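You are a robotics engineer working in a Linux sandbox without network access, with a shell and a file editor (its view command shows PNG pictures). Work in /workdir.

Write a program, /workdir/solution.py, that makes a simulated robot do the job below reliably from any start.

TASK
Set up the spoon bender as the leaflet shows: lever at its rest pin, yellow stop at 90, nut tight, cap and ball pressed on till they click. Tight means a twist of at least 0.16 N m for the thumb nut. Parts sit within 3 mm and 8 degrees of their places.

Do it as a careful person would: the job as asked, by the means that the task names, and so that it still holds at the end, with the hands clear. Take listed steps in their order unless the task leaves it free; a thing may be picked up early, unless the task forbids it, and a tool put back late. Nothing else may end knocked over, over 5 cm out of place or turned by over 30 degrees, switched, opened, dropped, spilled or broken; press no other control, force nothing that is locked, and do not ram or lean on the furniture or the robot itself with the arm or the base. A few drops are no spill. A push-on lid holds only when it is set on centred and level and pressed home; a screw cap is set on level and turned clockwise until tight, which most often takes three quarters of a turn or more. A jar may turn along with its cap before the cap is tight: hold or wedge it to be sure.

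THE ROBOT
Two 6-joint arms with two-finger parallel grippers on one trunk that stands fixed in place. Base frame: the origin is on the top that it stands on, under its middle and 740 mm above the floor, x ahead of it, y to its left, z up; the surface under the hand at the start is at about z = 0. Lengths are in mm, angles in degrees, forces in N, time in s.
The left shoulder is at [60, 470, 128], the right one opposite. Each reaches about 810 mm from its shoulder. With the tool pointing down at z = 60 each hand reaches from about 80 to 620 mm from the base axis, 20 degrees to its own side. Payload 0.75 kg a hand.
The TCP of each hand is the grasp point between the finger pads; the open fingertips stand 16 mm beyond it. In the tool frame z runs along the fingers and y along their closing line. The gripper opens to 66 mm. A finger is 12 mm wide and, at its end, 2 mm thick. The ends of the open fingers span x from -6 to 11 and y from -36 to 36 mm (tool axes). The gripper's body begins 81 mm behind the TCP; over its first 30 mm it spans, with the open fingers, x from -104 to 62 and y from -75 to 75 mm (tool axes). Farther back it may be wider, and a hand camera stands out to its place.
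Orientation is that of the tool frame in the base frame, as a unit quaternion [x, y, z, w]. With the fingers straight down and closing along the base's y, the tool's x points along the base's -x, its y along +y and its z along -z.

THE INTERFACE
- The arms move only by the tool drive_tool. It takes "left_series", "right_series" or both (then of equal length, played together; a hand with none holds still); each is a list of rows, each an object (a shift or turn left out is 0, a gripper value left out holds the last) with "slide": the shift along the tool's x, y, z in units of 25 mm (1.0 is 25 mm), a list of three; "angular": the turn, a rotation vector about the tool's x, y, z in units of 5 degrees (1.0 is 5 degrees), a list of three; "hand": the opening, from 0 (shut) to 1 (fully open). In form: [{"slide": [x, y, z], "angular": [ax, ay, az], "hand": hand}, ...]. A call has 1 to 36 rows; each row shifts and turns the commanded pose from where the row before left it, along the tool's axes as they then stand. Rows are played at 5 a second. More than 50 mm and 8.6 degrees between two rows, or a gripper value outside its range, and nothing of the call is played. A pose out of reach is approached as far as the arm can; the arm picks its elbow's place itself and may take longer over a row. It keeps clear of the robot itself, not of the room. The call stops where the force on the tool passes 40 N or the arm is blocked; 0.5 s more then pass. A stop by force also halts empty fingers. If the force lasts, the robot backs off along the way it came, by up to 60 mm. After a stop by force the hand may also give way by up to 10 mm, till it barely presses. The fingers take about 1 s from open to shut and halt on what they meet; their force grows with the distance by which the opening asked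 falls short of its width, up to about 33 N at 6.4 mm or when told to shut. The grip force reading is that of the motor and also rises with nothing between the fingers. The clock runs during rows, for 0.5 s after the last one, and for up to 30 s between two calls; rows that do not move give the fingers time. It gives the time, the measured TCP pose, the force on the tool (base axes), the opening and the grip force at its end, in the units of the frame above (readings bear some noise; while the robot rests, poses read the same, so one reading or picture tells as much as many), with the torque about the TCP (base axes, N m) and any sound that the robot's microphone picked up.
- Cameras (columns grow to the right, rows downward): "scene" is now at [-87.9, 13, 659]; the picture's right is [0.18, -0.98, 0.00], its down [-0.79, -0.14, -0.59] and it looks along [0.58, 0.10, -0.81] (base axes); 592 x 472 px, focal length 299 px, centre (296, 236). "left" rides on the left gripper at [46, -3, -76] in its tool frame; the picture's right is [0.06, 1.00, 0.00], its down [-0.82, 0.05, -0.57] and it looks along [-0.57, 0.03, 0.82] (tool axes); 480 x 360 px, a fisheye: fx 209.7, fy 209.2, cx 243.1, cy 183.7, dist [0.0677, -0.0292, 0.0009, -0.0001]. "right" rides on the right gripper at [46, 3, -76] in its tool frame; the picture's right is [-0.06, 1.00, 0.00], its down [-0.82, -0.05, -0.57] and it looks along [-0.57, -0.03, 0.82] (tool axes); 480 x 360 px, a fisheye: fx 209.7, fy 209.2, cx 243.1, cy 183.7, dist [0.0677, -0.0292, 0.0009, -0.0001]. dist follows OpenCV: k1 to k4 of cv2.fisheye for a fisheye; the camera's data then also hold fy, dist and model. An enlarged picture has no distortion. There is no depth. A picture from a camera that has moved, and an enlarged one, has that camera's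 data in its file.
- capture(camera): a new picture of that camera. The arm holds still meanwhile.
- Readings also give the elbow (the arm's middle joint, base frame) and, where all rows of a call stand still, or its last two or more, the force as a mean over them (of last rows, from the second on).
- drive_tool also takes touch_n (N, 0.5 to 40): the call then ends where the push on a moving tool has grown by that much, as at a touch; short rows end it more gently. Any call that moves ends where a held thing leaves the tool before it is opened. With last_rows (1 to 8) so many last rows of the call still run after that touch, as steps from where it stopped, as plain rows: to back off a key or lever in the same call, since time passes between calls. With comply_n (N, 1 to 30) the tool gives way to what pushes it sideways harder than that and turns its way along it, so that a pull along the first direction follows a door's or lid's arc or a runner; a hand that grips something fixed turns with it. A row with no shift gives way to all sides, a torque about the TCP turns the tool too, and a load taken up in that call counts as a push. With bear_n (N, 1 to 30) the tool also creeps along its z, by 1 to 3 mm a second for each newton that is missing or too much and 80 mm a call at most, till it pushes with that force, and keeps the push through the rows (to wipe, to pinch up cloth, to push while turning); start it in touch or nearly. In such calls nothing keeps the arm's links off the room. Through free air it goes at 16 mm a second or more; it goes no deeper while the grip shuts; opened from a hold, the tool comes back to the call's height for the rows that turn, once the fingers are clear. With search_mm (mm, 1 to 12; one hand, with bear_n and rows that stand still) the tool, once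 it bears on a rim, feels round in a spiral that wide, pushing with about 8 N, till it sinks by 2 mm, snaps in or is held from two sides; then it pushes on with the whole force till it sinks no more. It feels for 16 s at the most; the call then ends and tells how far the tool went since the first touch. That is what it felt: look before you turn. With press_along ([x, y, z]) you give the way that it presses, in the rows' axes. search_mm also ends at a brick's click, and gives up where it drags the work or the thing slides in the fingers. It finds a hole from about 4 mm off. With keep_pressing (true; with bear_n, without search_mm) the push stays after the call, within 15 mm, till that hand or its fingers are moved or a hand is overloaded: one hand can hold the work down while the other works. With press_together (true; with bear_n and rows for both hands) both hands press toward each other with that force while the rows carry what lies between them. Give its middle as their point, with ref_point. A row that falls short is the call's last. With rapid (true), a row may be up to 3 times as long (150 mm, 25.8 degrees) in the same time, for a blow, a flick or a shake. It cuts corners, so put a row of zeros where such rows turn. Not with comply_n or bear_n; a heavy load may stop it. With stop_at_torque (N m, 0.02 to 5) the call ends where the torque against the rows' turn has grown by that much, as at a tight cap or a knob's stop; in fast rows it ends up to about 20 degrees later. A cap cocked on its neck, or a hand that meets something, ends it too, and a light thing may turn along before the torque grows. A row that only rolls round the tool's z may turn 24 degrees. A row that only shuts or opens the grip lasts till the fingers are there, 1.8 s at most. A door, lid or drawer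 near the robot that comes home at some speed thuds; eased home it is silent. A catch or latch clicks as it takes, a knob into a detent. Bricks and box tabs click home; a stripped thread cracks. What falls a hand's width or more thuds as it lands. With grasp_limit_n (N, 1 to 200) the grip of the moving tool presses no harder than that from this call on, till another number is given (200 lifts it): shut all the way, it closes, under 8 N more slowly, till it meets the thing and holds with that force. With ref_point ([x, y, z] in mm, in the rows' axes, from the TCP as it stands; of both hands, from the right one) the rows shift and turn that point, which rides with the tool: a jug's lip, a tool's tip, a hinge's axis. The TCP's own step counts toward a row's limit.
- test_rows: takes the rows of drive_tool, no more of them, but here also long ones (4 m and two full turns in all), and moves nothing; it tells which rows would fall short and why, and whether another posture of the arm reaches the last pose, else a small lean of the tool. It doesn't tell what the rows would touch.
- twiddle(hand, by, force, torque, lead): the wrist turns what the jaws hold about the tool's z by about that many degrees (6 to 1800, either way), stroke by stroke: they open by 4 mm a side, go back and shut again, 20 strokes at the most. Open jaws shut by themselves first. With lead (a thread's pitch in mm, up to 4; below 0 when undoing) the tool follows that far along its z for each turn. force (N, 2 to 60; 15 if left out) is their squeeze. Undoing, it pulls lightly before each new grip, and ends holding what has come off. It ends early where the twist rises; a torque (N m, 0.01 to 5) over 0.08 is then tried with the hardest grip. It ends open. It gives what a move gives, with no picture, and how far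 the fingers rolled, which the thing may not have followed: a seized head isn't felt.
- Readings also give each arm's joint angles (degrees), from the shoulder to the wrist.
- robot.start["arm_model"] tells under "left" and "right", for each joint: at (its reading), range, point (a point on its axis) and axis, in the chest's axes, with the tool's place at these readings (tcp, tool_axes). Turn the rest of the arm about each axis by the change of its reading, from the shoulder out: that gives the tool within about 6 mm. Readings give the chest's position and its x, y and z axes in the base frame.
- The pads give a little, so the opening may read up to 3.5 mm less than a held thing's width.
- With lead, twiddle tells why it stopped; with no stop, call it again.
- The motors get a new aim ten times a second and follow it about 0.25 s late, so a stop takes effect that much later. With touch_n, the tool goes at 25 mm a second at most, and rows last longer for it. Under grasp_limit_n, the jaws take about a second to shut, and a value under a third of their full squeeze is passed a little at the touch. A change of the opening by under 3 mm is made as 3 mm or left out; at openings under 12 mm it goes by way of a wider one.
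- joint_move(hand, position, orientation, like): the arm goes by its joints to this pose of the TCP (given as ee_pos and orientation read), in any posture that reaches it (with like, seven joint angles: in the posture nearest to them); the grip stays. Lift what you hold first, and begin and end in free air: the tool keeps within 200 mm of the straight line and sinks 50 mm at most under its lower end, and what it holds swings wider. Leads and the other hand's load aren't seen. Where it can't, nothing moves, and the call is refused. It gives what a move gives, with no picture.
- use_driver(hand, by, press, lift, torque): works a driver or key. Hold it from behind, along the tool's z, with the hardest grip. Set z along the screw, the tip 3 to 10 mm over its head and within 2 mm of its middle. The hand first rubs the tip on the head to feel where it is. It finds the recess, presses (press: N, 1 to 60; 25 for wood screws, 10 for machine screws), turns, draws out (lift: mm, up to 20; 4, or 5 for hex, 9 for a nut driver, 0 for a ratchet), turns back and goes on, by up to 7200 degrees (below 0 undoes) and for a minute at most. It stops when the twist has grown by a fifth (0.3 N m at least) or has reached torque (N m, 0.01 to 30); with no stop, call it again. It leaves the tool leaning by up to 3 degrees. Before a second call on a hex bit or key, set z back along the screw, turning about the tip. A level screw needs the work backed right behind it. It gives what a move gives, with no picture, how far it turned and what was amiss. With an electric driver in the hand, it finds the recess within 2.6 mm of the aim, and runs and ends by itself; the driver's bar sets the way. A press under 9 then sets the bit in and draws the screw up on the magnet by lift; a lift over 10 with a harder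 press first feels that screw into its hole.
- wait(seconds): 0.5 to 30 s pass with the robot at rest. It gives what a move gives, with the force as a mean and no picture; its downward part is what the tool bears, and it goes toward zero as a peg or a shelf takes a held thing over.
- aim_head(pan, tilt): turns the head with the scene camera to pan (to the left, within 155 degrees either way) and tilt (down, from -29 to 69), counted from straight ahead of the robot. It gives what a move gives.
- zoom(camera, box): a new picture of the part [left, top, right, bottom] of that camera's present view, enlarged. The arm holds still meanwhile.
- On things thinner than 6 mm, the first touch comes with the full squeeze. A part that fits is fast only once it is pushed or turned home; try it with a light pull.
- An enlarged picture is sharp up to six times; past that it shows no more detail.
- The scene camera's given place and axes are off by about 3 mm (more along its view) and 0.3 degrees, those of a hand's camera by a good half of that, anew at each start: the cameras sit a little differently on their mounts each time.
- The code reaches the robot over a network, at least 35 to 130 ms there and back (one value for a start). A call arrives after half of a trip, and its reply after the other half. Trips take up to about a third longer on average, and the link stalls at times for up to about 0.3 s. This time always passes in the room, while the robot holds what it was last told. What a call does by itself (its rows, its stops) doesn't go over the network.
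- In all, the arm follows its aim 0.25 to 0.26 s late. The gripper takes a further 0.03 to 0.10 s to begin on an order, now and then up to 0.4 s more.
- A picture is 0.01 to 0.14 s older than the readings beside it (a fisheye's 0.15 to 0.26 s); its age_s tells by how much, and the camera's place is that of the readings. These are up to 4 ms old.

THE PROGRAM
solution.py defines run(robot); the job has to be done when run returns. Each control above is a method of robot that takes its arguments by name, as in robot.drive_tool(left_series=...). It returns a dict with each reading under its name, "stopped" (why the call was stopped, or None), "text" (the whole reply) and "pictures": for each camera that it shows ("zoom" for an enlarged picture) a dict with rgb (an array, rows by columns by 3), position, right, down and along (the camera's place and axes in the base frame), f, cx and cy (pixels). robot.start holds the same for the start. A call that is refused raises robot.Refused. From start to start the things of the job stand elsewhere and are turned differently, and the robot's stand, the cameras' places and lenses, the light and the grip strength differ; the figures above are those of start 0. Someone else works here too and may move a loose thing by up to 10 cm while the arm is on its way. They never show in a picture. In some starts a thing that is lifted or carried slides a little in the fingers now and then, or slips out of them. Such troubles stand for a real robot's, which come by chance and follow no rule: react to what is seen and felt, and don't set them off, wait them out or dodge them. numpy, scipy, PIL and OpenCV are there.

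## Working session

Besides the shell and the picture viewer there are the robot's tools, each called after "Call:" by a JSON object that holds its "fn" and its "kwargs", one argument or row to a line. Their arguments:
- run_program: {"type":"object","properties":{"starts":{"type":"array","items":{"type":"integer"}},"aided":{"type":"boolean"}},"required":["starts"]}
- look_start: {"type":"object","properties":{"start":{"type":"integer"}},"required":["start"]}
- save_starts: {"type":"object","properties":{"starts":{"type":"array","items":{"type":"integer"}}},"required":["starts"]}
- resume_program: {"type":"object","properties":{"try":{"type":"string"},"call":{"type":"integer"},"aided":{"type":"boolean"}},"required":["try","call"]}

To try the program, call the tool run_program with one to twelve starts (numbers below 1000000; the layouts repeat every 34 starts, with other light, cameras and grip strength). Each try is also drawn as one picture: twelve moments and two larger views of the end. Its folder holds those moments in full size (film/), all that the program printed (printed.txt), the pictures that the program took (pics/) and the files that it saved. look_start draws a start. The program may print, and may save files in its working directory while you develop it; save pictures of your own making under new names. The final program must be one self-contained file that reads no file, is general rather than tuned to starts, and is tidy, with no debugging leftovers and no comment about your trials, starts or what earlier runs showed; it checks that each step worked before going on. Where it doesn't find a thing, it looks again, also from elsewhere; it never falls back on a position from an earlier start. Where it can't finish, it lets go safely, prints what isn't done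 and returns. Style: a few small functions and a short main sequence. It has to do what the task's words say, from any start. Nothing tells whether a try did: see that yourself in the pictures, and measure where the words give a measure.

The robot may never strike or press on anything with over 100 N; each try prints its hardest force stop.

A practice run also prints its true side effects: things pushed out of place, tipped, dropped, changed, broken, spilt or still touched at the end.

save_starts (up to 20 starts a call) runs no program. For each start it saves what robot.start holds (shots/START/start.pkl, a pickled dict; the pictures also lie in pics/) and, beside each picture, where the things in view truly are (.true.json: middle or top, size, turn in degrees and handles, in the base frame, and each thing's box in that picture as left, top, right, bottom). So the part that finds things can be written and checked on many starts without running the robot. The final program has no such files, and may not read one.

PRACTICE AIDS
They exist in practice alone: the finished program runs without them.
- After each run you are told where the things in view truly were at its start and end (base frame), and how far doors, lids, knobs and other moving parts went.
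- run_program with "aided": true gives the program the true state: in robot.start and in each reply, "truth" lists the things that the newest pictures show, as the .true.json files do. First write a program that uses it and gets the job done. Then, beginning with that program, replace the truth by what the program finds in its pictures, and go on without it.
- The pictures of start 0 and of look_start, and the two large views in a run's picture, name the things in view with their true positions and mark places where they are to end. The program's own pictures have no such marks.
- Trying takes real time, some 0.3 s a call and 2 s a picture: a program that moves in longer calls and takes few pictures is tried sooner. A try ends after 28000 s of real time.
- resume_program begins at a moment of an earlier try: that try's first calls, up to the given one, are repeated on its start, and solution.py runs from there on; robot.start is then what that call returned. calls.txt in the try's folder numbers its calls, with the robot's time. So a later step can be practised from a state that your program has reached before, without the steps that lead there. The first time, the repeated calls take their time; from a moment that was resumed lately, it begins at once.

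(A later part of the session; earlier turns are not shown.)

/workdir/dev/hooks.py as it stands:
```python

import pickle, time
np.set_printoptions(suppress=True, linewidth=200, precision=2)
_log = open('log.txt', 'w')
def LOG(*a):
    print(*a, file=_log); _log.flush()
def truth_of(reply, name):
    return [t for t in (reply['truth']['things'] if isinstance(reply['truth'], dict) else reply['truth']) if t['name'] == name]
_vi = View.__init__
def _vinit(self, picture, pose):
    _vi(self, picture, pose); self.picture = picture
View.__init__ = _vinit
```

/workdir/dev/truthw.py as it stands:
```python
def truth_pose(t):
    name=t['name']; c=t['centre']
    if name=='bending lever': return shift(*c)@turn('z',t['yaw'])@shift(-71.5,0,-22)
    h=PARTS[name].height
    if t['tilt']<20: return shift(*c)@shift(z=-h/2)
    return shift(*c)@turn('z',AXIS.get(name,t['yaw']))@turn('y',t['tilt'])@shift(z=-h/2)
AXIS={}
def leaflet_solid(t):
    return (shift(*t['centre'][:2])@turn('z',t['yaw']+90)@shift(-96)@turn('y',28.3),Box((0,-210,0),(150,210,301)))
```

Call:
{"fn": "run_program", "kwargs": {
  "starts": [10],
  "aided": true
}}

```text
start 10: the program crashed; ended at 77 s after 43 calls; force stops 0; side effects: bender spacer is still touched; picture: runs/013_start10/film.png
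truly, at the start (base frame, mm): spacer ring middle [169.0, 178.0, 4.0], turned -3.0 degrees; bending lever middle [362.0, -25.0, 22.0], turned 8.0 degrees; forming die middle [279.0, 489.0, 12.0], turned 52.0 degrees; roller middle [398.0, 344.0, 12.0], turned 20.0 degrees; tall stop middle [532.0, -75.0, 29.0], turned 111.0 degrees; angle stop middle [486.0, -48.0, 21.0], turned 109.0 degrees; thumb nut middle [320.0, 426.0, 12.0], turned 67.0 degrees; push cap middle [110.0, 27.0, 8.0], turned -8.0 degrees; ball handle middle [223.0, -124.0, 15.0], turned 160.0 degrees; leaflet middle [624.0, -490.0, 133.0], turned -90.0 degrees; long tube middle [380.0, -290.0, 10.0], turned 0.0 degrees; clamp bar middle [370.0, -690.0, 6.0], turned -90.0 degrees; long tube middle [400.0, -230.0, 10.0], turned 0.0 degrees; locating stop middle [442.0, -757.0, 29.0], turned -90.0 degrees; locating stop middle [498.0, -757.0, 29.0], turned -90.0 degrees; short tube middle [360.0, -170.0, 10.0], turned 0.0 degrees
truly, at the end (base frame, mm): spacer ring middle [170.0, 176.0, 4.0], turned -3.0 degrees; bending lever middle [362.0, -25.0, 22.0], turned 8.0 degrees; forming die middle [279.0, 489.0, 12.0], turned 52.0 degrees; roller middle [398.0, 344.0, 12.0], turned 20.0 degrees; tall stop middle [532.0, -75.0, 29.0], turned 111.0 degrees; angle stop middle [486.0, -48.0, 21.0], turned 109.0 degrees; thumb nut middle [320.0, 426.0, 12.0], turned 67.0 degrees; push cap middle [110.0, 27.0, 8.0], turned -8.0 degrees; ball handle middle [223.0, -124.0, 15.0], turned 160.0 degrees; long tube middle [380.0, -290.0, 10.0], turned 0.0 degrees; long tube middle [400.0, -230.0, 10.0], turned 0.0 degrees; leaflet middle [624.0, -490.0, 133.0], turned -90.0 degrees; short tube middle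 [360.0, -170.0, 10.0], turned 0.0 degrees; clamp bar middle [370.0, -690.0, 6.0], turned -90.0 degrees; short tube middle [480.0, -170.0, 10.0], turned 0.0 degrees; short stop rack middle [460.0, -90.0, 10.0], turned -90.0 degrees
Traceback (most recent call last):
  File "solution.py", line 909, in run
    stuck=insert(b,name,plan,take(b,name,plan))
                             ~~~~^^^^^^^^^^^^^
  File "solution.py", line 799, in take
    raise Trouble(f"the fingers met something beside the {name}")
<run_path>.Trouble: the fingers met something beside the spacer ring
```

```bash
cd /workdir && d=$(ls -d runs/* | tail -1); cut -c1-420 $d/log.txt | sed 's/  */ /g'
```

```text
[ 0.33 -0.36 0.06 -2.07 -2.62 -0.2 -0.11 -0.75 2.66 0.09 0.05 -0.05] [-0.04 0.14 0.78 -0.52 -3.22 -5.21 1.31 1.83 2.6 0.18 -0.08 -0.08] [ 3.4 -1.61 4.02 -0.03 -0.13 -0.49 0.7 3.32 0.68]
== spacer ring
fit 34 0.0
close spacer ring 0.10 [-2.64 1. -0.35 0.01 -0. 0. ]
```

```bash
cd /workdir; wc -l dev/src/*.py dev/p7.py dev/hooks.py dev/truthw.py; cat dev/build.sh; cat dev/src/a_geometry.py dev/src/b_shapes.py
```

```text
   82 dev/src/a_geometry.py
  158 dev/src/b_shapes.py
   92 dev/src/c_vision.py
  134 dev/src/d_arm.py
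  134 dev/src/e_world.py
  136 dev/src/g_plan.py
  123 dev/src/h_hands.py
   42 dev/p7.py
   12 dev/hooks.py
    9 dev/truthw.py
  922 total
#!/bin/bash
# usage: build.sh [harness.py]  -> solution.py
cd /workdir; cat dev/src/*.py > dev/sol.py
if [ -n "$1" ]; then cat dev/sol.py dev/hooks.py "$1" > solution.py; else cp dev/sol.py solution.py; fi
python3 -m py_compile solution.py && rm -rf __pycache__
"""Sets up the spoon bender as its leaflet shows.

Poses are 4 x 4 matrices in the base frame; lengths are in mm and angles in degrees.
The arms calibrate themselves on the blue plate, every part is measured by fitting its
outline to camera pictures, and every step is checked before the next one begins.
"""
import itertools
from collections import namedtuple

import cv2
import numpy as np
from numpy.linalg import inv, norm
from scipy.ndimage import map_coordinates
from scipy.optimize import least_squares
from scipy.spatial.transform import Rotation


class Trouble(Exception):
    """A step went wrong; the caller may try it again."""


# ---------------------------------------------------------------- poses

def shift(x=0.0, y=0.0, z=0.0):
    pose = np.eye(4)
    pose[:3, 3] = x, y, z
    return pose


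def turn(axis, angle):
    i, j = {"x": (1, 2), "y": (2, 0), "z": (0, 1)}[axis]
    c, s = np.cos(np.radians(angle)), np.sin(np.radians(angle))
    pose = np.eye(4)
    pose[i, i], pose[i, j], pose[j, i], pose[j, j] = c, -s, s, c
    return pose


def placed(pose, point):
    """The same orientation at another point."""
    pose = pose.copy()
    pose[:3, 3] = point
    return pose


def nudge(step):
    """The pose for a shift and a rotation vector."""
    pose = shift(*step[:3])
    pose[:3, :3] = cv2.Rodrigues(np.radians(step[3:]))[0]
    return pose


def step_between(a, b):
    """Shift and rotation vector that lead from a to b, in a's axes."""
    pose = inv(a) @ b
    return np.r_[pose[:3, 3], Rotation.from_matrix(pose[:3, :3]).as_rotvec(degrees=True)]


def carry(pose, points):
    return np.asarray(points, float) @ pose[:3, :3].T + pose[:3, 3]


def heading(vector):
    return np.degrees(np.arctan2(vector[1], vector[0]))


def lean(vector):
    """Angle between a unit vector and the vertical."""
    return np.degrees(np.arccos(np.clip(vector[2], -1, 1)))


def pointing(axis):
    """The orientation with its z along an axis and its y level."""
    return turn("z", heading(axis)) @ turn("y", lean(axis / norm(axis)))


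def grid(half, pitch):
    """Points of a disc in the xy plane."""
    line = np.arange(-int(half / pitch), int(half / pitch) + 1) * pitch
    points = np.array(np.meshgrid(line, line, [0.0])).reshape(3, -1).T
    return points[norm(points, axis=1) <= half]


# ---------------------------------------------------------------- shapes
# Called with the place of an eye, a shape gives its visible edges: points, tangents and cues.

ANY, BLUE, LIGHT = range(3)          # an edge is any change, or a rise in blueness or lightness


def segment(a, b, count):
    a, b = np.array(a, float), np.array(b, float)
    points = a + (np.arange(count)[:, None] + 0.5) / count * (b - a)
    return points, np.tile((b - a) / norm(b - a), (count, 1))


def circle(radius, z, count, centre=(0, 0)):
    angle = -np.arange(count) * 2 * np.pi / count
    c, s = np.cos(angle), np.sin(angle)
    return np.c_[centre[0] + radius * c, centre[1] + radius * s, 0 * c + z], np.c_[s, -c, 0 * c]


def joined(pieces, cue=ANY):
    points, tangents = (np.vstack(column) for column in zip(*pieces))
    return points, tangents, np.full(len(points), cue)


def unhidden(solid, edges, eye):
    rays = eye - edges[0]
    steps = np.geomspace(0.7, 60, 12)[:, None, None] * rays / norm(rays, axis=1, keepdims=True)
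    free = solid.distance(edges[0] + steps).min(0) > -0.05
    return [column[free] for column in edges]


class Box:
    def __init__(self, low, high):
        self.low, self.high = np.array(low, float), np.array(high, float)

    def distance(self, points):
        gaps = np.maximum(self.low - points, points - self.high)
        return norm(np.maximum(gaps, 0), axis=-1) + np.minimum(gaps.max(-1), 0)

    def rim(self, eye, pitch):
        """Its outline, counter-clockwise: the foot of the sides that face the eye, else their top."""
        (x0, y0, foot), (x1, y1, top) = self.low, self.high
        corners = [(x0, y0), (x1, y0), (x1, y1), (x0, y1)]
        heights = np.where([eye[1] < y0, eye[0] > x1, eye[1] > y1, eye[0] < x0], foot, top)
        return [segment((*a, z), (*b, z), int(norm(np.subtract(a, b)) / pitch) + 6)
                for a, b, z in zip(corners, corners[1:] + corners[:1], heights)]

    def filled(self, pitch):
        axes = [np.linspace(a, b, int((b - a) / pitch) + 2) for a, b in zip(self.low, self.high)]
        return np.array(np.meshgrid(*axes)).reshape(3, -1).T


class Turned:
    """Stacked cylinders (radius, foot, top), perhaps with a bore (radius, mouths) and a ball (radius, z)."""

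    def __init__(self, cylinders, bore=(0,), ball=(0, 0)):
        self.cylinders, self.bore, self.ball = cylinders, bore, ball

    def distance(self, points):
        rho, z = norm(points[..., :2], axis=-1), points[..., 2]
        gaps = [np.maximum(rho - r, np.maximum(foot - z, z - top)) for r, foot, top in self.cylinders]
        return np.min(gaps + [np.hypot(rho, z - self.ball[1]) - self.ball[0]], axis=0)

    def __call__(self, eye):
        edges, (bore, *mouths) = [], self.bore
        for r, foot, top in self.cylinders:
            edges += [circle(r, z, int(3 * r) + 8) for z in (foot, top)]
            aside = np.arccos(min(r / norm(eye[:2]), 1))
            for angle in np.radians(heading(eye)) + np.array([-aside, aside]):
                x, y = r * np.cos(angle), r * np.sin(angle)
                edges.append(segment((x, y, foot), (x, y, top), int((top - foot) / 2.5) + 1))
        edges += [circle(bore, z, 20) for z in mouths]
        if self.ball[0]:
            sine = self.ball[0] / norm(eye - [0, 0, self.ball[1]])
            frame = shift(z=self.ball[1]) @ pointing(eye - [0, 0, self.ball[1]])
            points, tangents = circle(self.ball[0] * np.sqrt(1 - sine ** 2), self.ball[0] * sine, 50)
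            edges.append((carry(frame, points), tangents @ frame[:3, :3].T))
        return unhidden(self, joined(edges), eye)


class Lever:
    """A bar with its hole at the origin, and the pins for the roller and the ball on its x axis."""
    bar = Box((-17, -15, 0), (160, 15, 10))
    pins = {37.5: Turned([(5, 10, 43)]), 145: Turned([(5, 10, 29)])}

    def distance(self, points):
        gaps = [pin.distance(points - [x, 0, 0]) for x, pin in self.pins.items()]
        return np.min(gaps + [self.bar.distance(points)], axis=0)

    def __call__(self, eye):
        edges = [circle(6.35, 10, 24)] + self.bar.rim(eye, 6)
        for x, pin in self.pins.items():
            points, tangents, _ = pin(eye - [x, 0, 0])
            edges.append((points + [x, 0, 0], tangents))
        return unhidden(self, joined(edges), eye)


# The plate's frame: origin at the foot of the post, x along the resting lever.
PLATE_TOP = 30.0
PLATE, PAD = Box((-75, -60, 0), (140, 95, 0)), Box((102, -16, 0), (128, 40, 8))
HOLES = {"90": (-22.2, 61.1), "60": (11.3, 64.0), "30": (41.8, 49.8), "lone": (-42, -36)}
PLATE_SOLIDS = [Box((-75, -60, -30), (140, 95, 0)), PAD, Box((-6, -6, 0), (6, 6, 55)),
                Box((84, -24.5, 0), (92, -16.5, 22))]


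def plate_shape(eye):
    edges = PLATE.rim(eye, 4) + [(points, -tangents) for points, tangents in PAD.rim(eye, 8)]
    holes = [circle(5.2, 0, 20, centre) for centre in HOLES.values()]
    return [np.concatenate(pair) for pair in zip(joined(edges, BLUE), joined(holes, LIGHT))]


# A grip: a frame between the pads, the width there, and the turns about that frame's z that suit it.
Grip = namedtuple("Grip", "frame width spins", defaults=[range(0, 360, 15)])
BALL_GRIPS = [Grip(shift(z=33.5), 33), Grip(shift(z=9), 22, (0, 180)), Grip(shift(z=25) @ turn("y", -90), 50, (90, 270)),
              Grip(shift(z=33.5) @ turn("y", -90), 33, (-28, -14, 14, 28, 152, 166, 194, 208))]
# A part sits at `seat` on the plate or the lever, `depth` below where it first meets its pin or hole.
Part = namedtuple("Part", "shape height grips on seat depth")
PARTS = {
    "spacer ring": Part(Turned([(16.9, 0, 8)], (6.35, 0, 8)), 8, [Grip(shift(z=8), 34)],
                        "plate", shift(), 55),
    "bending lever": Part(Lever(), 44, [Grip(shift(66, 0, 8), 30, (0, 180)), Grip(shift(37.5, 0, 26), 10)],
                          "plate", shift(z=8) @ turn("z", -0.7), 47),
    "forming die": Part(Turned([(18, 0.3, 23.7)], (6.35, 0.3, 23.7)), 24, [Grip(shift(z=13), 36)],
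                        "plate", shift(z=18), 37),
    "thumb nut": Part(Turned([(8.7, 0, 14), (15.6, 14, 23.8)], (5.3, 0, 23.8)), 24, [Grip(shift(z=19), 31)],
                      "plate", shift(z=42), 13),
    "roller": Part(Turned([(13, 0.3, 23.7)], (5.3, 0.3, 23.7)), 24, [Grip(shift(z=13), 26)],
                   "bending lever", shift(37.5, 0, 10), 34),
    "push cap": Part(Turned([(9, 0, 13)], (5.3, 0)), 16, [Grip(shift(z=9), 18)],
                     "bending lever", shift(37.5, 0, 34), 10),
    "ball handle": Part(Turned([(11, 0, 21)], (5.3, 0), (16.5, 33.5)), 50, BALL_GRIPS,
                        "bending lever", shift(145, 0, 10), 20),
    "angle stop": Part(Turned([(5, 0.6, 16), (7.9, 16, 41)]), 42, [Grip(shift(z=31), 16)],
                       "plate", shift(*HOLES["90"], -16), 16),
    "tall stop": Part(Turned([(5, 0.6, 16), (12, 16, 57)]), 58, [Grip(shift(z=41), 24)],
                      "plate", shift(*HOLES["lone"], -16), 16),
}


# The hand, in the tool's frame.
TIP, PAD_MIDDLE = 17.0, 2.5
HAND_BODY = np.vstack([box.filled(25) for box in (
    Box((-30, -75, -120), (30, 75, -81)), Box((-108, -25, -145), (-55, 25, -81)),
    Box((45, -12, -90), (62, 12, -68)), Box((-35, -35, -225), (35, 35, -150)))])


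def finger_corners(width, back):
    """The corners of both fingers' cross-sections at some distance from their tips."""
    xs, ys = (-2 - 0.36 * min(back, 60), 7.7 + 0.2 * back), (0.1 * back - 0.1, 2.9 + 0.42 * min(back, 66))
    return np.array([[x, side * (width / 2 + y), TIP - back] for side in (-1, 1) for y in ys for x in xs])


def finger_shape(width):
    tip, neck = finger_corners(width, 0), finger_corners(width, 26)
    edges = [segment(tip[k + a], other[k + b], 14) for k in (0, 4)
             for a, other, b in ((0, tip, 1), (0, neck, 0), (3, neck, 3))]
    return lambda eye: joined(edges)
```

```bash
cd /workdir; cat dev/src/c_vision.py dev/src/d_arm.py
```

```text
# ---------------------------------------------------------------- measuring in pictures

Fit = namedtuple("Fit", "pose support weight")


def camera_pose(picture):
    pose = shift(*picture["position"])
    axes = np.column_stack([picture[key] for key in ("right", "down", "along")])
    pose[:3, :3] = Rotation.from_matrix(axes).as_matrix()
    return pose


class View:
    """An undistorted picture; `locate` tells its camera's pose by the errors known at the time."""

    def __init__(self, picture, locate):
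        self.locate, self.pose, self.f = locate, locate(), picture["f"]
        self.centre = np.array([picture["cx"], picture["cy"]]) - 0.5
        self.rgb = cv2.GaussianBlur(picture["rgb"].astype(np.float32), (0, 0), 0.9)
        self.size = np.array(self.rgb.shape[1::-1])
        red, _, blue = np.moveaxis(self.rgb, 2, 0)
        self.cues = {BLUE: np.log(np.maximum(blue - red, 0) + 12) / 2, LIGHT: np.log(blue + 8)}
        self.tones = np.log(self.rgb + 12)

    def pixels(self, points):
        local = carry(inv(self.pose), points)
        return local[..., :2] / np.maximum(local[..., 2:], 1) * self.f + self.centre

    def shows(self, pixels, border=3):
        return ((pixels > border) & (pixels < self.size - 1 - border)).all(-1)

    def on_level(self, pixels, z):
        """Where the rays through these pixels meet a level plane."""
        flat = (np.asarray(pixels, float) - self.centre) / self.f
        rays = np.insert(flat, 2, 1, axis=-1) @ self.pose[:3, :3].T
        return self.pose[:3, 3] + rays * (z - self.pose[2, 3]) / np.minimum(rays[..., 2:], -1e-3)

    def outline(self, shape, pose):
        """A shape's visible edge points: own coordinates, pixels, pixel normals and cues."""
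        points, tangents, cues = shape(carry(inv(pose), self.pose[:3, 3]))
        pixels = self.pixels(carry(pose, points))
        along = self.pixels(carry(pose, points + 0.1 * tangents)) - pixels
        normals = along[:, ::-1] * [1, -1] / (norm(along, axis=1, keepdims=True) + 1e-9)
        return points, pixels, normals, cues


def sample(image, pixels):
    if image.ndim == 3:
        return np.stack([sample(image[..., k], pixels) for k in range(3)], -1)
    return map_coordinates(image, [pixels[..., 1], pixels[..., 0]], order=1, mode="nearest")


def nearest_edges(view, pixels, normals, cues, reach):
    """For each point: how far along its normal the likeliest edge lies, and whether there is one."""
    steps = np.arange(-reach - 3, reach + 3.1, 0.5)
    line = pixels[:, None] + steps[:, None] * normals[:, None]
    tones, colours = sample(view.tones, line), sample(view.rgb, line)
    strength = norm(tones[:, 4:] - tones[:, :-4], axis=2) * 2
    for cue, image in view.cues.items():
        profile = sample(image, line[cues == cue])
        strength[cues == cue] = profile[:, 4:] - profile[:, :-4]
    steps, rows = steps[2:-2], np.arange(len(pixels))
    peak = (strength >= np.roll(strength, 1, 1)) & (strength >= np.roll(strength, -1, 1))
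    merit = peak * np.sqrt(np.clip(strength, 0, 0.8)) * np.exp(-0.5 * (steps / reach) ** 2)
    best = merit[:, 4:-4].argmax(1) + 4
    near = best[:, None] + np.arange(-3, 4)
    slope = norm(colours[:, 3:-1] - colours[:, 1:-3], axis=2)[rows[:, None], near] ** 4 + 1e-9
    found = peak[rows, best] & (strength[rows, best] > 0.13) & view.shows(pixels)
    return (slope * steps[near]).sum(1) / slope.sum(1), found


def refine(views, shape, guess, spread, reaches=(4, 3, 2, 2), start=None):
    """Pulls a shape onto the edges in the views; spread says how far each of its axes may give."""
    pose, prior = guess if start is None else start, np.diag(np.asarray(spread, float) ** -2)
    for reach in reaches:
        slopes, gaps, shown = [], [], 0
        for view in views:
            points, pixels, normals, cues = view.outline(shape, pose)
            gap, found = nearest_edges(view, pixels, normals, cues, reach)
            moved = [view.pixels(carry(pose @ nudge(step), points)) for step in np.eye(6) * 0.01]
            slopes.append((((moved - pixels) * normals).sum(2).T * 100)[found])
            gaps.append(gap[found])
            shown += view.shows(pixels).sum()
        slopes, gaps, step = np.vstack(slopes), np.concatenate(gaps), np.zeros(6)
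        for scale in np.geomspace(reach, max(0.6, reach / 5), 8):
            trust = (1 + ((gaps - slopes @ step) / scale) ** 2) ** -2 / (2 * scale) ** 2
            weight = slopes.T @ (slopes * trust[:, None])
            step = np.linalg.solve(weight + prior, slopes.T @ (trust * gaps) - prior @ step_between(guess, pose))
        pose = pose @ nudge(step)
    return Fit(pose, (abs(gaps - slopes @ step) < 1).sum() / max(shown, 40), weight)


# ---------------------------------------------------------------- the arms

SHOULDER = {"left": shift(60, 470, 128), "right": shift(60, -470, 128)}
JOINT_SIGN = {"left": np.array([-1, 1, 1, -1, 1, -1]), "right": np.ones(6)}
JOINT_LOW = np.array([-130, -45, 28, -100, 16, -160])
JOINT_HIGH = np.array([130, 67, 168, 100, 120, 160])
UPPER_ARM, FOREARM, WRIST = (60, 0, 300), 300, (0, 0, -200)
SAG = np.array([0, 0.9, 0.5, 0, 0, 0])       # how far the joints rest from their command
RUN_UP = np.array([0.8, 1.9, 1.5, 0, 0, 0])  # more than the joints' friction bands
UP, DOWN = np.array([0, 0, 1.0]), turn("y", 180)
STILL = {"slide": [0, 0, 0]}


def forward(side, q):
    elbow = SHOULDER[side] @ turn("z", q[0]) @ turn("y", q[1]) @ shift(*UPPER_ARM)
    wrist = elbow @ turn("y", q[2]) @ shift(z=FOREARM)
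    return wrist @ turn("z", q[3]) @ turn("y", q[4]) @ turn("z", q[5]) @ shift(z=-WRIST[2])


def inverse(side, tool):
    """Joint angles for a tool pose, or None if it is out of reach."""
    x, y, z = carry(inv(SHOULDER[side]) @ tool, WRIST)
    upper, crank = norm(UPPER_ARM), np.arctan2(UPPER_ARM[0], UPPER_ARM[2])
    cosine = (x * x + y * y + z * z - upper ** 2 - FOREARM ** 2) / (2 * upper * FOREARM)
    if abs(cosine) > 1:
        return None
    bend = np.arccos(cosine)
    rise = np.arctan2(np.hypot(x, y), z) - np.arctan2(FOREARM * np.sin(bend), upper + FOREARM * cosine)
    q = np.degrees([np.arctan2(y, x), rise - crank, bend + crank])
    wrist = turn("y", -q[1] - q[2]) @ turn("z", -q[0]) @ tool
    return np.r_[q, heading(wrist[:2, 2]), lean(wrist[:3, 2]), heading([-wrist[2, 0], wrist[2, 1]])]


def rows_through(poses):
    steps = [step_between(a, b) for a, b in zip(poses, poses[1:])]
    return [{"slide": list(step[:3] / 25), "angular": list(step[3:] / 5)} for step in steps]


class Arm:
    """One arm: its readings, the errors found in them, and its moves in true coordinates."""

    def __init__(self, robot, side):
        self.robot, self.side = robot, side
        self.offsets, self.camera_error = np.zeros(6), np.eye(4)
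        self.read(robot.start)
        self.lens = robot.start["pictures"][side]
        self.nominal_mount = inv(self.reading) @ camera_pose(self.lens)
        self.aim = self.q - SAG

    def read(self, reply):
        self.reply, self.width = reply, reply[self.side + "_gripper_width"]
        self.reading = shift(*reply[self.side + "_ee_pos"])
        self.reading[:3, :3] = Rotation.from_quat(reply[self.side + "_orientation"]).as_matrix()
        q = np.delete(reply[self.side + "_joint angles"], 2) * JOINT_SIGN[self.side]
        grain = np.repeat([0.05, 0.04], 3)
        self.q = q + least_squares(
            lambda d: np.r_[step_between(self.reading, forward(self.side, q + d)) / grain, d / 0.03],
            np.zeros(6), max_nfev=2).x

    @property
    def tool(self):
        return forward(self.side, self.q + self.offsets)

    @property
    def mount(self):
        return self.nominal_mount @ self.camera_error

    def allows(self, q):
        """Whether a true posture lies well within the joints' ranges."""
        return q is not None and ((q - self.offsets > JOINT_LOW) & (q - self.offsets < JOINT_HIGH)).all()

    def drive(self, rows, aim, **options):
        """Plays rows that lead to the commanded posture `aim`; tells why they were stopped, if they were."""
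        for first in range(0, len(rows), 36):
            self.read(self.robot.drive_tool(**{self.side + "_series": rows[first:first + 36]}, **options))
            if self.reply["stopped"]:
                break
        self.aim = self.q - SAG if self.reply["stopped"] or aim is None else aim
        return self.reply["stopped"]

    def swing(self, *postures, pace=30):
        """Goes through true postures, all joints turning evenly; the command keeps its lead."""
        aims = [self.aim] + [q - self.offsets + self.aim - self.q for q in postures]
        poses = [forward(self.side, self.aim)]
        for a, b in zip(aims, aims[1:]):
            probe = [forward(self.side, q) for q in np.linspace(a, b, 7)]
            steps = np.array([step_between(*pair) for pair in zip(probe, probe[1:])]) * 6
            count = int(max(norm(steps[:, :3], axis=1).max() / pace, norm(steps[:, 3:], axis=1).max() / 7)) + 1
            poses += [forward(self.side, q) for q in np.linspace(a, b, count + 1)[1:]]
        if self.drive(rows_through(poses) + [STILL], aims[-1]):
            raise Trouble("the arm met something: " + self.reply["stopped"])

    def go(self, tool, pace=20):
        q = inverse(self.side, tool)
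        if q is None:
            raise Trouble("a pose is out of reach")
        self.swing(q, pace=pace)

    def slide(self, way, pace=12, **options):
        """A straight shift; tells why it was stopped, if it was."""
        aim, count = forward(self.side, self.aim), int(norm(way) / pace) + 1
        rows = [{"slide": list(aim[:3, :3].T @ way / count / 25)}] * count
        return self.drive(rows + [STILL], inverse(self.side, shift(*way) @ aim), **options)

    def approach(self, tool, point=(0, 0, 0)):
        """Brings a point of the tool down on its place so that no joint turns back through its friction."""
        goal, q = carry(tool, point), inverse(self.side, tool)
        if q is None:
            raise Trouble("a pose is out of reach")
        run_up = carry(forward(self.side, q - RUN_UP), WRIST) - carry(tool, WRIST)
        for share in (2, 1.15, 0.7):
            self.go(shift(*share * run_up) @ tool)
        for offset in (0.35 * run_up, 0.04 * run_up + 3 * UP, 0):
            self.slide(goal + offset - carry(self.tool, point))

    def jaws(self, width, **options):
        self.drive([{"hand": float(np.clip(width / 66, 0, 1))}, STILL], self.aim, **options)

    def look(self, point=None, radius=None):
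        """An enlarged view round a point, or a wide one."""
        box = [100, 0, 380, 280]
        if point is not None:
            local = carry(inv(self.tool @ self.mount), point)
            angle = np.arctan2(norm(local[:2]), local[2])
            bent = angle * np.polyval([*self.lens["dist"][::-1], 1], angle ** 2) * self.lens["f"]
            half = np.clip(radius / norm(local) * self.lens["f"], 40, 140)
            middle = local[:2] / norm(local[:2]) * bent + [self.lens["cx"], self.lens["cy"]]
            middle = np.clip(middle, half, [480 - half, 360 - half])
            box = [*(middle - half), *(middle + half)]
        picture = self.robot.zoom(camera=self.side, box=[int(v) for v in box])["pictures"]["zoom"]
        q, seen_from = self.q, inv(forward(self.side, self.q)) @ camera_pose(picture)
        return View(picture, lambda: forward(self.side, q + self.offsets) @ seen_from @ self.camera_error)
```

```bash
cd /workdir; cat dev/src/e_world.py dev/src/g_plan.py
```

```text
# ---------------------------------------------------------------- the bench and the calibration

ARM_SPREAD = [1, 0.5, 0.7, 3, 3, 3] + [1.5] * 3 + [0.2] * 3      # joint offsets, camera mount
HEAD_SPREAD = [2.5, 2.5, 5, 0.3, 0.3, 0.3]
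COARSE, FINE = (50, 40, 30, 20, 12, 8, 4, 3, 2), (12, 8, 4, 3, 2)   # how far edges are sought, in pixels
ROBOT_SOLIDS = [(shift(), Turned([(55, 0, 20), (35, 0, 700)]))] + [
    (shift(*pose[:2, 3]), Turned([(104, 0, 25), (70, 0, 160)])) for pose in SHOULDER.values()]


class Bench:
    """What is known of the bench: the plate, the parts, the obstacles, and the errors of arms and cameras."""

    def __init__(self, robot):
        self.robot = robot
        self.arms = {side: Arm(robot, side) for side in ("left", "right")}
        self.head_error, self.plate, self.first_plate = np.eye(4), None, None
        self.sightings, self.errors = [], np.zeros(33)
        self.poses, self.solids, self.clutter = {}, list(ROBOT_SOLIDS), np.zeros((0, 3))

    def look(self, point=None, radius=None):
        """The scene camera's whole view, or its view round a point of the last whole one."""
        if point is None:
            picture = self.robot.capture(camera="scene")["pictures"]["scene"]
        else:
            half = max(radius * self.whole.f / norm(point - self.whole.pose[:3, 3]), 39) * np.array([1.254, 1])
            middle = np.clip(self.whole.pixels(point), half, self.whole.size - half)
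            box = [int(v) for v in (*(middle - half), *(middle + half))]
            picture = self.robot.zoom(camera="scene", box=box)["pictures"]["zoom"]
        view = View(picture, lambda: camera_pose(picture) @ self.head_error)
        if point is None:
            self.whole = view
        return view

    def learn(self, view, fit, expected):
        """Adds a sighting, with the pose that its thing should have before the camera, and refits all errors."""
        doubt = inv(fit.weight + 1e-6 * np.eye(6)) + np.diag([0.3] * 3 + [0.08] * 3) ** 2
        self.sightings.append((inv(view.pose) @ fit.pose, expected, np.linalg.cholesky(inv(doubt)).T))
        spread = np.r_[ARM_SPREAD, ARM_SPREAD, HEAD_SPREAD, 50, 50, 10]

        def misfit(errors):
            self.adopt(errors)
            misses = [root @ step_between(seen, expect()) for seen, expect, root in self.sightings]
            return np.concatenate([errors / spread, *misses])

        self.adopt(least_squares(misfit, self.errors, max_nfev=4, x_scale=spread).x)

    def adopt(self, errors):
        self.errors = errors
        for arm, own in zip(self.arms.values(), errors[:24].reshape(2, 12)):
            arm.offsets, arm.camera_error = own[:6], nudge(own[6:])
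        self.head_error = nudge(errors[24:30])
        self.plate = self.first_plate @ shift(*errors[30:32]) @ turn("z", errors[32])

    def seat(self, name):
        part = PARTS[name]
        return (self.plate if part.on == "plate" else self.poses[part.on]) @ part.seat

    def gaps(self, points, without=None):
        """Distance of each point from the nearest known thing but one."""
        solids = self.solids + [(self.plate, solid) for solid in PLATE_SOLIDS]
        solids += [(pose, PARTS[name].shape) for name, pose in self.poses.items() if name != without]
        return np.min([solid.distance(carry(inv(pose), points)) for pose, solid in solids], axis=0)


def facing(side, point, yaw=0.0, tilt=0.0):
    """A tool pose at a point: yaw counts from the arm's own direction, tilt points the fingers outward."""
    outward = heading(point - SHOULDER[side][:3, 3])
    return shift(*point) @ turn("z", outward) @ turn("y", -tilt) @ turn("z", yaw) @ DOWN


def park(arm):
    arm.swing(np.array([-8 if arm.side == "left" else 8, -20, 108, 0, 92, 0]))


def find_plate(bench):
    view = bench.look()
    red, green, blue = np.moveaxis(view.rgb, 2, 0)
    spots = view.on_level(np.argwhere((blue > 1.5 * red + 4) & (blue > 1.15 * green))[:, ::-1], PLATE_TOP)
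    spots = spots[(spots[:, 0] > 80) & (spots[:, 0] < 700)]
    if len(spots) < 200:
        raise Trouble("the plate is not in view")
    spot = spots[norm(spots - np.median(spots, axis=0), axis=1) < 150].mean(0)
    view = bench.look(spot, 125)
    guesses = [shift(*spot) @ turn("z", yaw) @ shift(*-(PLATE.low + PLATE.high) / 2) for yaw in range(0, 360, 30)]
    fit = max((refine([view], plate_shape, guess, [30, 30, 6, 0.5, 0.5, 30], COARSE) for guess in guesses),
              key=lambda fit: fit.support)
    if fit.support < 0.55:
        raise Trouble("the plate is not clearly seen")
    bench.first_plate = shift(*fit.pose[:2, 3], PLATE_TOP) @ turn("z", heading(fit.pose[:2, 0]))
    bench.learn(view, fit, lambda: inv(view.locate()) @ bench.plate)


def sight_plate(bench, arm):
    view = arm.look()
    fit = max((refine([view], plate_shape, bench.plate, [15] * 3 + [5] * 3, reaches) for reaches in (COARSE, FINE)),
              key=lambda fit: fit.support)
    if fit.support > 0.5:
        bench.learn(view, fit, lambda: inv(view.locate()) @ bench.plate)
    return fit.support > 0.5


def sight_fingers(bench, arm):
    arm.jaws(40)
    view = arm.look(arm.tool[:3, 3], 36)
    view.pose = arm.mount
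    fit = refine([view], finger_shape(arm.width), np.eye(4), [2] * 3 + [0.2] * 3, COARSE[2:])
    if fit.support > 0.6:
        bench.learn(view, fit, lambda: inv(arm.mount))
    arm.jaws(66)


def calibrate(bench):
    """Finds the plate, then the errors of both arms by looking at it from several sides."""
    for arm in bench.arms.values():
        park(arm)
    bench.robot.aim_head(pan=15, tilt=57)
    find_plate(bench)
    middle = carry(bench.plate, [25, 10, 0])
    looks = {"left": [((0, 0, 140), 0, 0), ((-10, 0, 120), 70, 0), ((-50, 30, 120), 0, 20),
                      ((-20, 0, 120), -60, 0), ((-40, -70, 120), -90, 0)],
             "right": [((-60, -130, 160), 0, 35), ((-110, -150, 130), 30, 15), ((-20, -130, 130), -40, 30)]}
    for side, arm in bench.arms.items():
        sight_fingers(bench, arm)
        good = 0
        for offset, yaw, tilt in looks[side]:
            tool = facing(side, middle + offset, yaw, tilt)
            if arm.allows(inverse(side, tool)):
                arm.go(tool, pace=30)
                good += sight_plate(bench, arm)
        park(arm)
        if good < 2:
            raise Trouble(f"the {side} hand's camera does not find the plate")


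# ---------------------------------------------------------------- planning

Plan = namedtuple("Plan", "arm hold width goal")     # hold: the tool's pose in the part's frame
HOVER, SPARE = 60, 11        # height for a last look; opening beyond a part's width


def route(arm, tool):
    """The postures that lead down to a tool pose from well above everything, or None."""
    low, near = (inverse(arm.side, shift(z=height) @ tool) for height in (0, HOVER))
    if low is None or near is None or not all(arm.allows(q) for q in (low, near)):
        return None
    reach = norm(carry(inv(SHOULDER[arm.side]) @ tool, WRIST)[:2])
    hub, high = (inverse(arm.side, SHOULDER[arm.side] @ turn("z", low[0]) @ shift(out, 0, up) @ DOWN)
                 for out, up in ((350, 70), (np.clip(reach, 290, 520), 45)))
    hub[5] = near[5]
    high[3:] = (hub[3:] + near[3:]) / 2
    return [hub, high, near, low]


def tightness(bench, arm, tool, width, name):
    """How close to things the arm comes on its way to a tool pose; infinite where it cannot go."""
    postures = route(arm, tool)
    if postures is None:
        return np.inf
    postures = np.linspace(postures[:-1], postures[1:], 4, axis=1)[:, 1:].reshape(-1, 6)
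    fingers, body, links = [], [], []
    for k, q in enumerate(postures):
        pose, opening = forward(arm.side, q), width if k > 5 else 66
        ends = np.vstack([finger_corners(opening, back) for back in (0, 6, 13, 21, 30, 40, 52, 66, 82)])
        fingers.append(carry(pose, np.vstack([ends, (ends[::2] + ends[1::2]) / 2])))
        body.append(carry(pose, HAND_BODY))
        upper = SHOULDER[arm.side] @ turn("z", q[0]) @ turn("y", q[1])
        links += [carry(upper, [20, 0, 300]), *np.linspace(carry(upper, UPPER_ARM), carry(pose, WRIST), 6)]
    fingers, body = np.vstack(fingers), np.vstack(body)
    gap = min(bench.gaps(fingers, name).min(), bench.gaps(body, name).min() - 5,
              bench.gaps(np.array(links)).min() - 45, body[:, 2].min() - 22)
    if gap < 1:
        return np.inf
    crowd = bench.clutter[norm(bench.clutter - tool[:3, 3], axis=1) < 80]
    low = fingers[fingers[:, 2] < 23]
    crowded = (norm(crowd[:, None, :2] - low[:, :2], axis=2) < 4).any(1).sum()
    return 120 / min(gap, 15) + 3 * crowded ** 0.5


def holds(name, pose):
    """The ways to grip a part where it lies: hold, width and how little it is liked."""
    floor, grips = lowest(name, pose), PARTS[name].grips
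    for rank, (frame, width, spins) in enumerate(grips[:1] if name == "ball handle" and upright(pose) else grips):
        tips = finger_corners(width + SPARE, 0)
        for spin, pitch in itertools.product(spins, range(5, 361, 5)):
            hold = frame @ turn("z", spin) @ turn("y", pitch) @ shift(-PAD_MIDDLE, 0, 7 - TIP)
            tool = pose @ hold
            if tool[2, 2] < -0.6 and abs(tool[2, 1]) < 0.3:
                short = max(floor + 1.5 - carry(tool, tips)[:, 2].min(), 0) / -tool[2, 2]
                dislike = lean(-tool[:3, 2]) + 60 * abs(tool[2, 1]) + 3 * short + 40 * (rank > 0)
                if short < 4:
                    yield hold @ shift(z=-short), width, dislike


def upright(pose):
    return lean(pose[:3, 2]) < 25


def lowest(name, pose):
    """The height of a part's lowest point."""
    shape = PARTS[name].shape
    points = np.vstack([shape(np.array(eye))[0] for eye in ((900, 0, 0), (-900, 0, 0), (0, 900, 0), (0, -900, 0))])
    return carry(pose, points)[:, 2].min()


def cheapest(bench, name, arms, goals, most_slant=180):
    """The safest way to take a part from where it lies to one of the goal poses, or None."""
    pose, options = bench.poses[name], []
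    for hold, width, cost in holds(name, pose):
        if lean(-hold[:3, 2]) <= most_slant:
            for arm in arms:
                if route(arm, pose @ hold):
                    options.append((cost + 5 * np.random.rand(), Plan(arm, hold, width, None)))
    best, least = None, np.inf
    for cost, plan in sorted(options, key=lambda option: option[0]):
        ends = sorted(((lean(-(goal @ plan.hold)[:3, 2]) + extra, k) for k, (goal, extra) in enumerate(goals)))
        ends = [(extra, goals[k][0]) for extra, k in ends if -(goals[k][0] @ plan.hold)[2, 2] > 0.57]
        if not ends or cost + ends[0][0] + 16 > least:
            continue
        cost += tightness(bench, plan.arm, pose @ plan.hold, plan.width + SPARE, name)
        for extra, goal in ends:
            if cost + extra + 8 >= least:
                break
            total = cost + extra + tightness(bench, plan.arm, goal @ plan.hold, plan.width + SPARE, name)
            if total < least:
                best, least = plan._replace(goal=goal), total
    return best


def free_spot(bench, name):
    """The clearest place on the table that both arms reach."""
    spots = grid(130, 15) + [210, 10, 10]
    spots = spots[(spots[:, 0] > 160) & (np.hypot(spots[:, 0] - 60, abs(spots[:, 1]) + 470) < 540)]
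    room = bench.gaps(spots, name)
    if len(bench.clutter):
        room = np.minimum(room, np.sort(norm(spots[:, None] - bench.clutter, axis=2), axis=1)[:, :8].max(1))
    return spots[np.argmax(np.minimum(room, 90) - 0.05 * norm(spots - [210, 10, 0], axis=1))] * [1, 1, 0]


def plan_fitting(bench, name):
    seat, lever = bench.seat(name), name == "bending lever"
    if not upright(bench.poses[name]):
        return None
    goals = [(seat @ turn("z", spin), 0) for spin in ([0] if lever else range(0, 360, 30))]
    return cheapest(bench, name, [bench.arms["left"]], goals, 1 if name in PRESSED + ("thumb nut",) else 21)


def plan_moving(bench, name):
    """A move to a free spot that, if it can, also brings the part nearer to upright."""
    spot, slant = free_spot(bench, name), lean(bench.poses[name][:3, 2])
    middle = shift(-70 if name == "bending lever" else 0, 0, -PARTS[name].height / 2)
    for tilt in (lying_tilt(name) if slant > 135 else 0, slant):
        attitude = turn("y", tilt) @ middle
        attitude = shift(z=-lowest(name, attitude)) @ attitude
        spins = range(0, 360, 30)
        goals = [(shift(*spot) @ turn("z", yaw) @ attitude, (tilt > 25) * 40 * abs(np.cos(np.radians(yaw)))) for yaw in spins]
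        goals = [(goal, extra) for goal, extra in goals
                 if bench.gaps(carry(goal, PARTS[name].shape(900 * UP + 1)[0]), name).min() > 8]
        plan = cheapest(bench, name, bench.arms.values(), goals)
        if plan:
            return plan
    raise Trouble(f"no hand can get at the {name}")


def lying_tilt(name):
    return {"ball handle": 80.5, "angle stop": 79.5, "tall stop": 90, "thumb nut": 63}.get(name, 90)


PRESSED = ("push cap", "ball handle")
```

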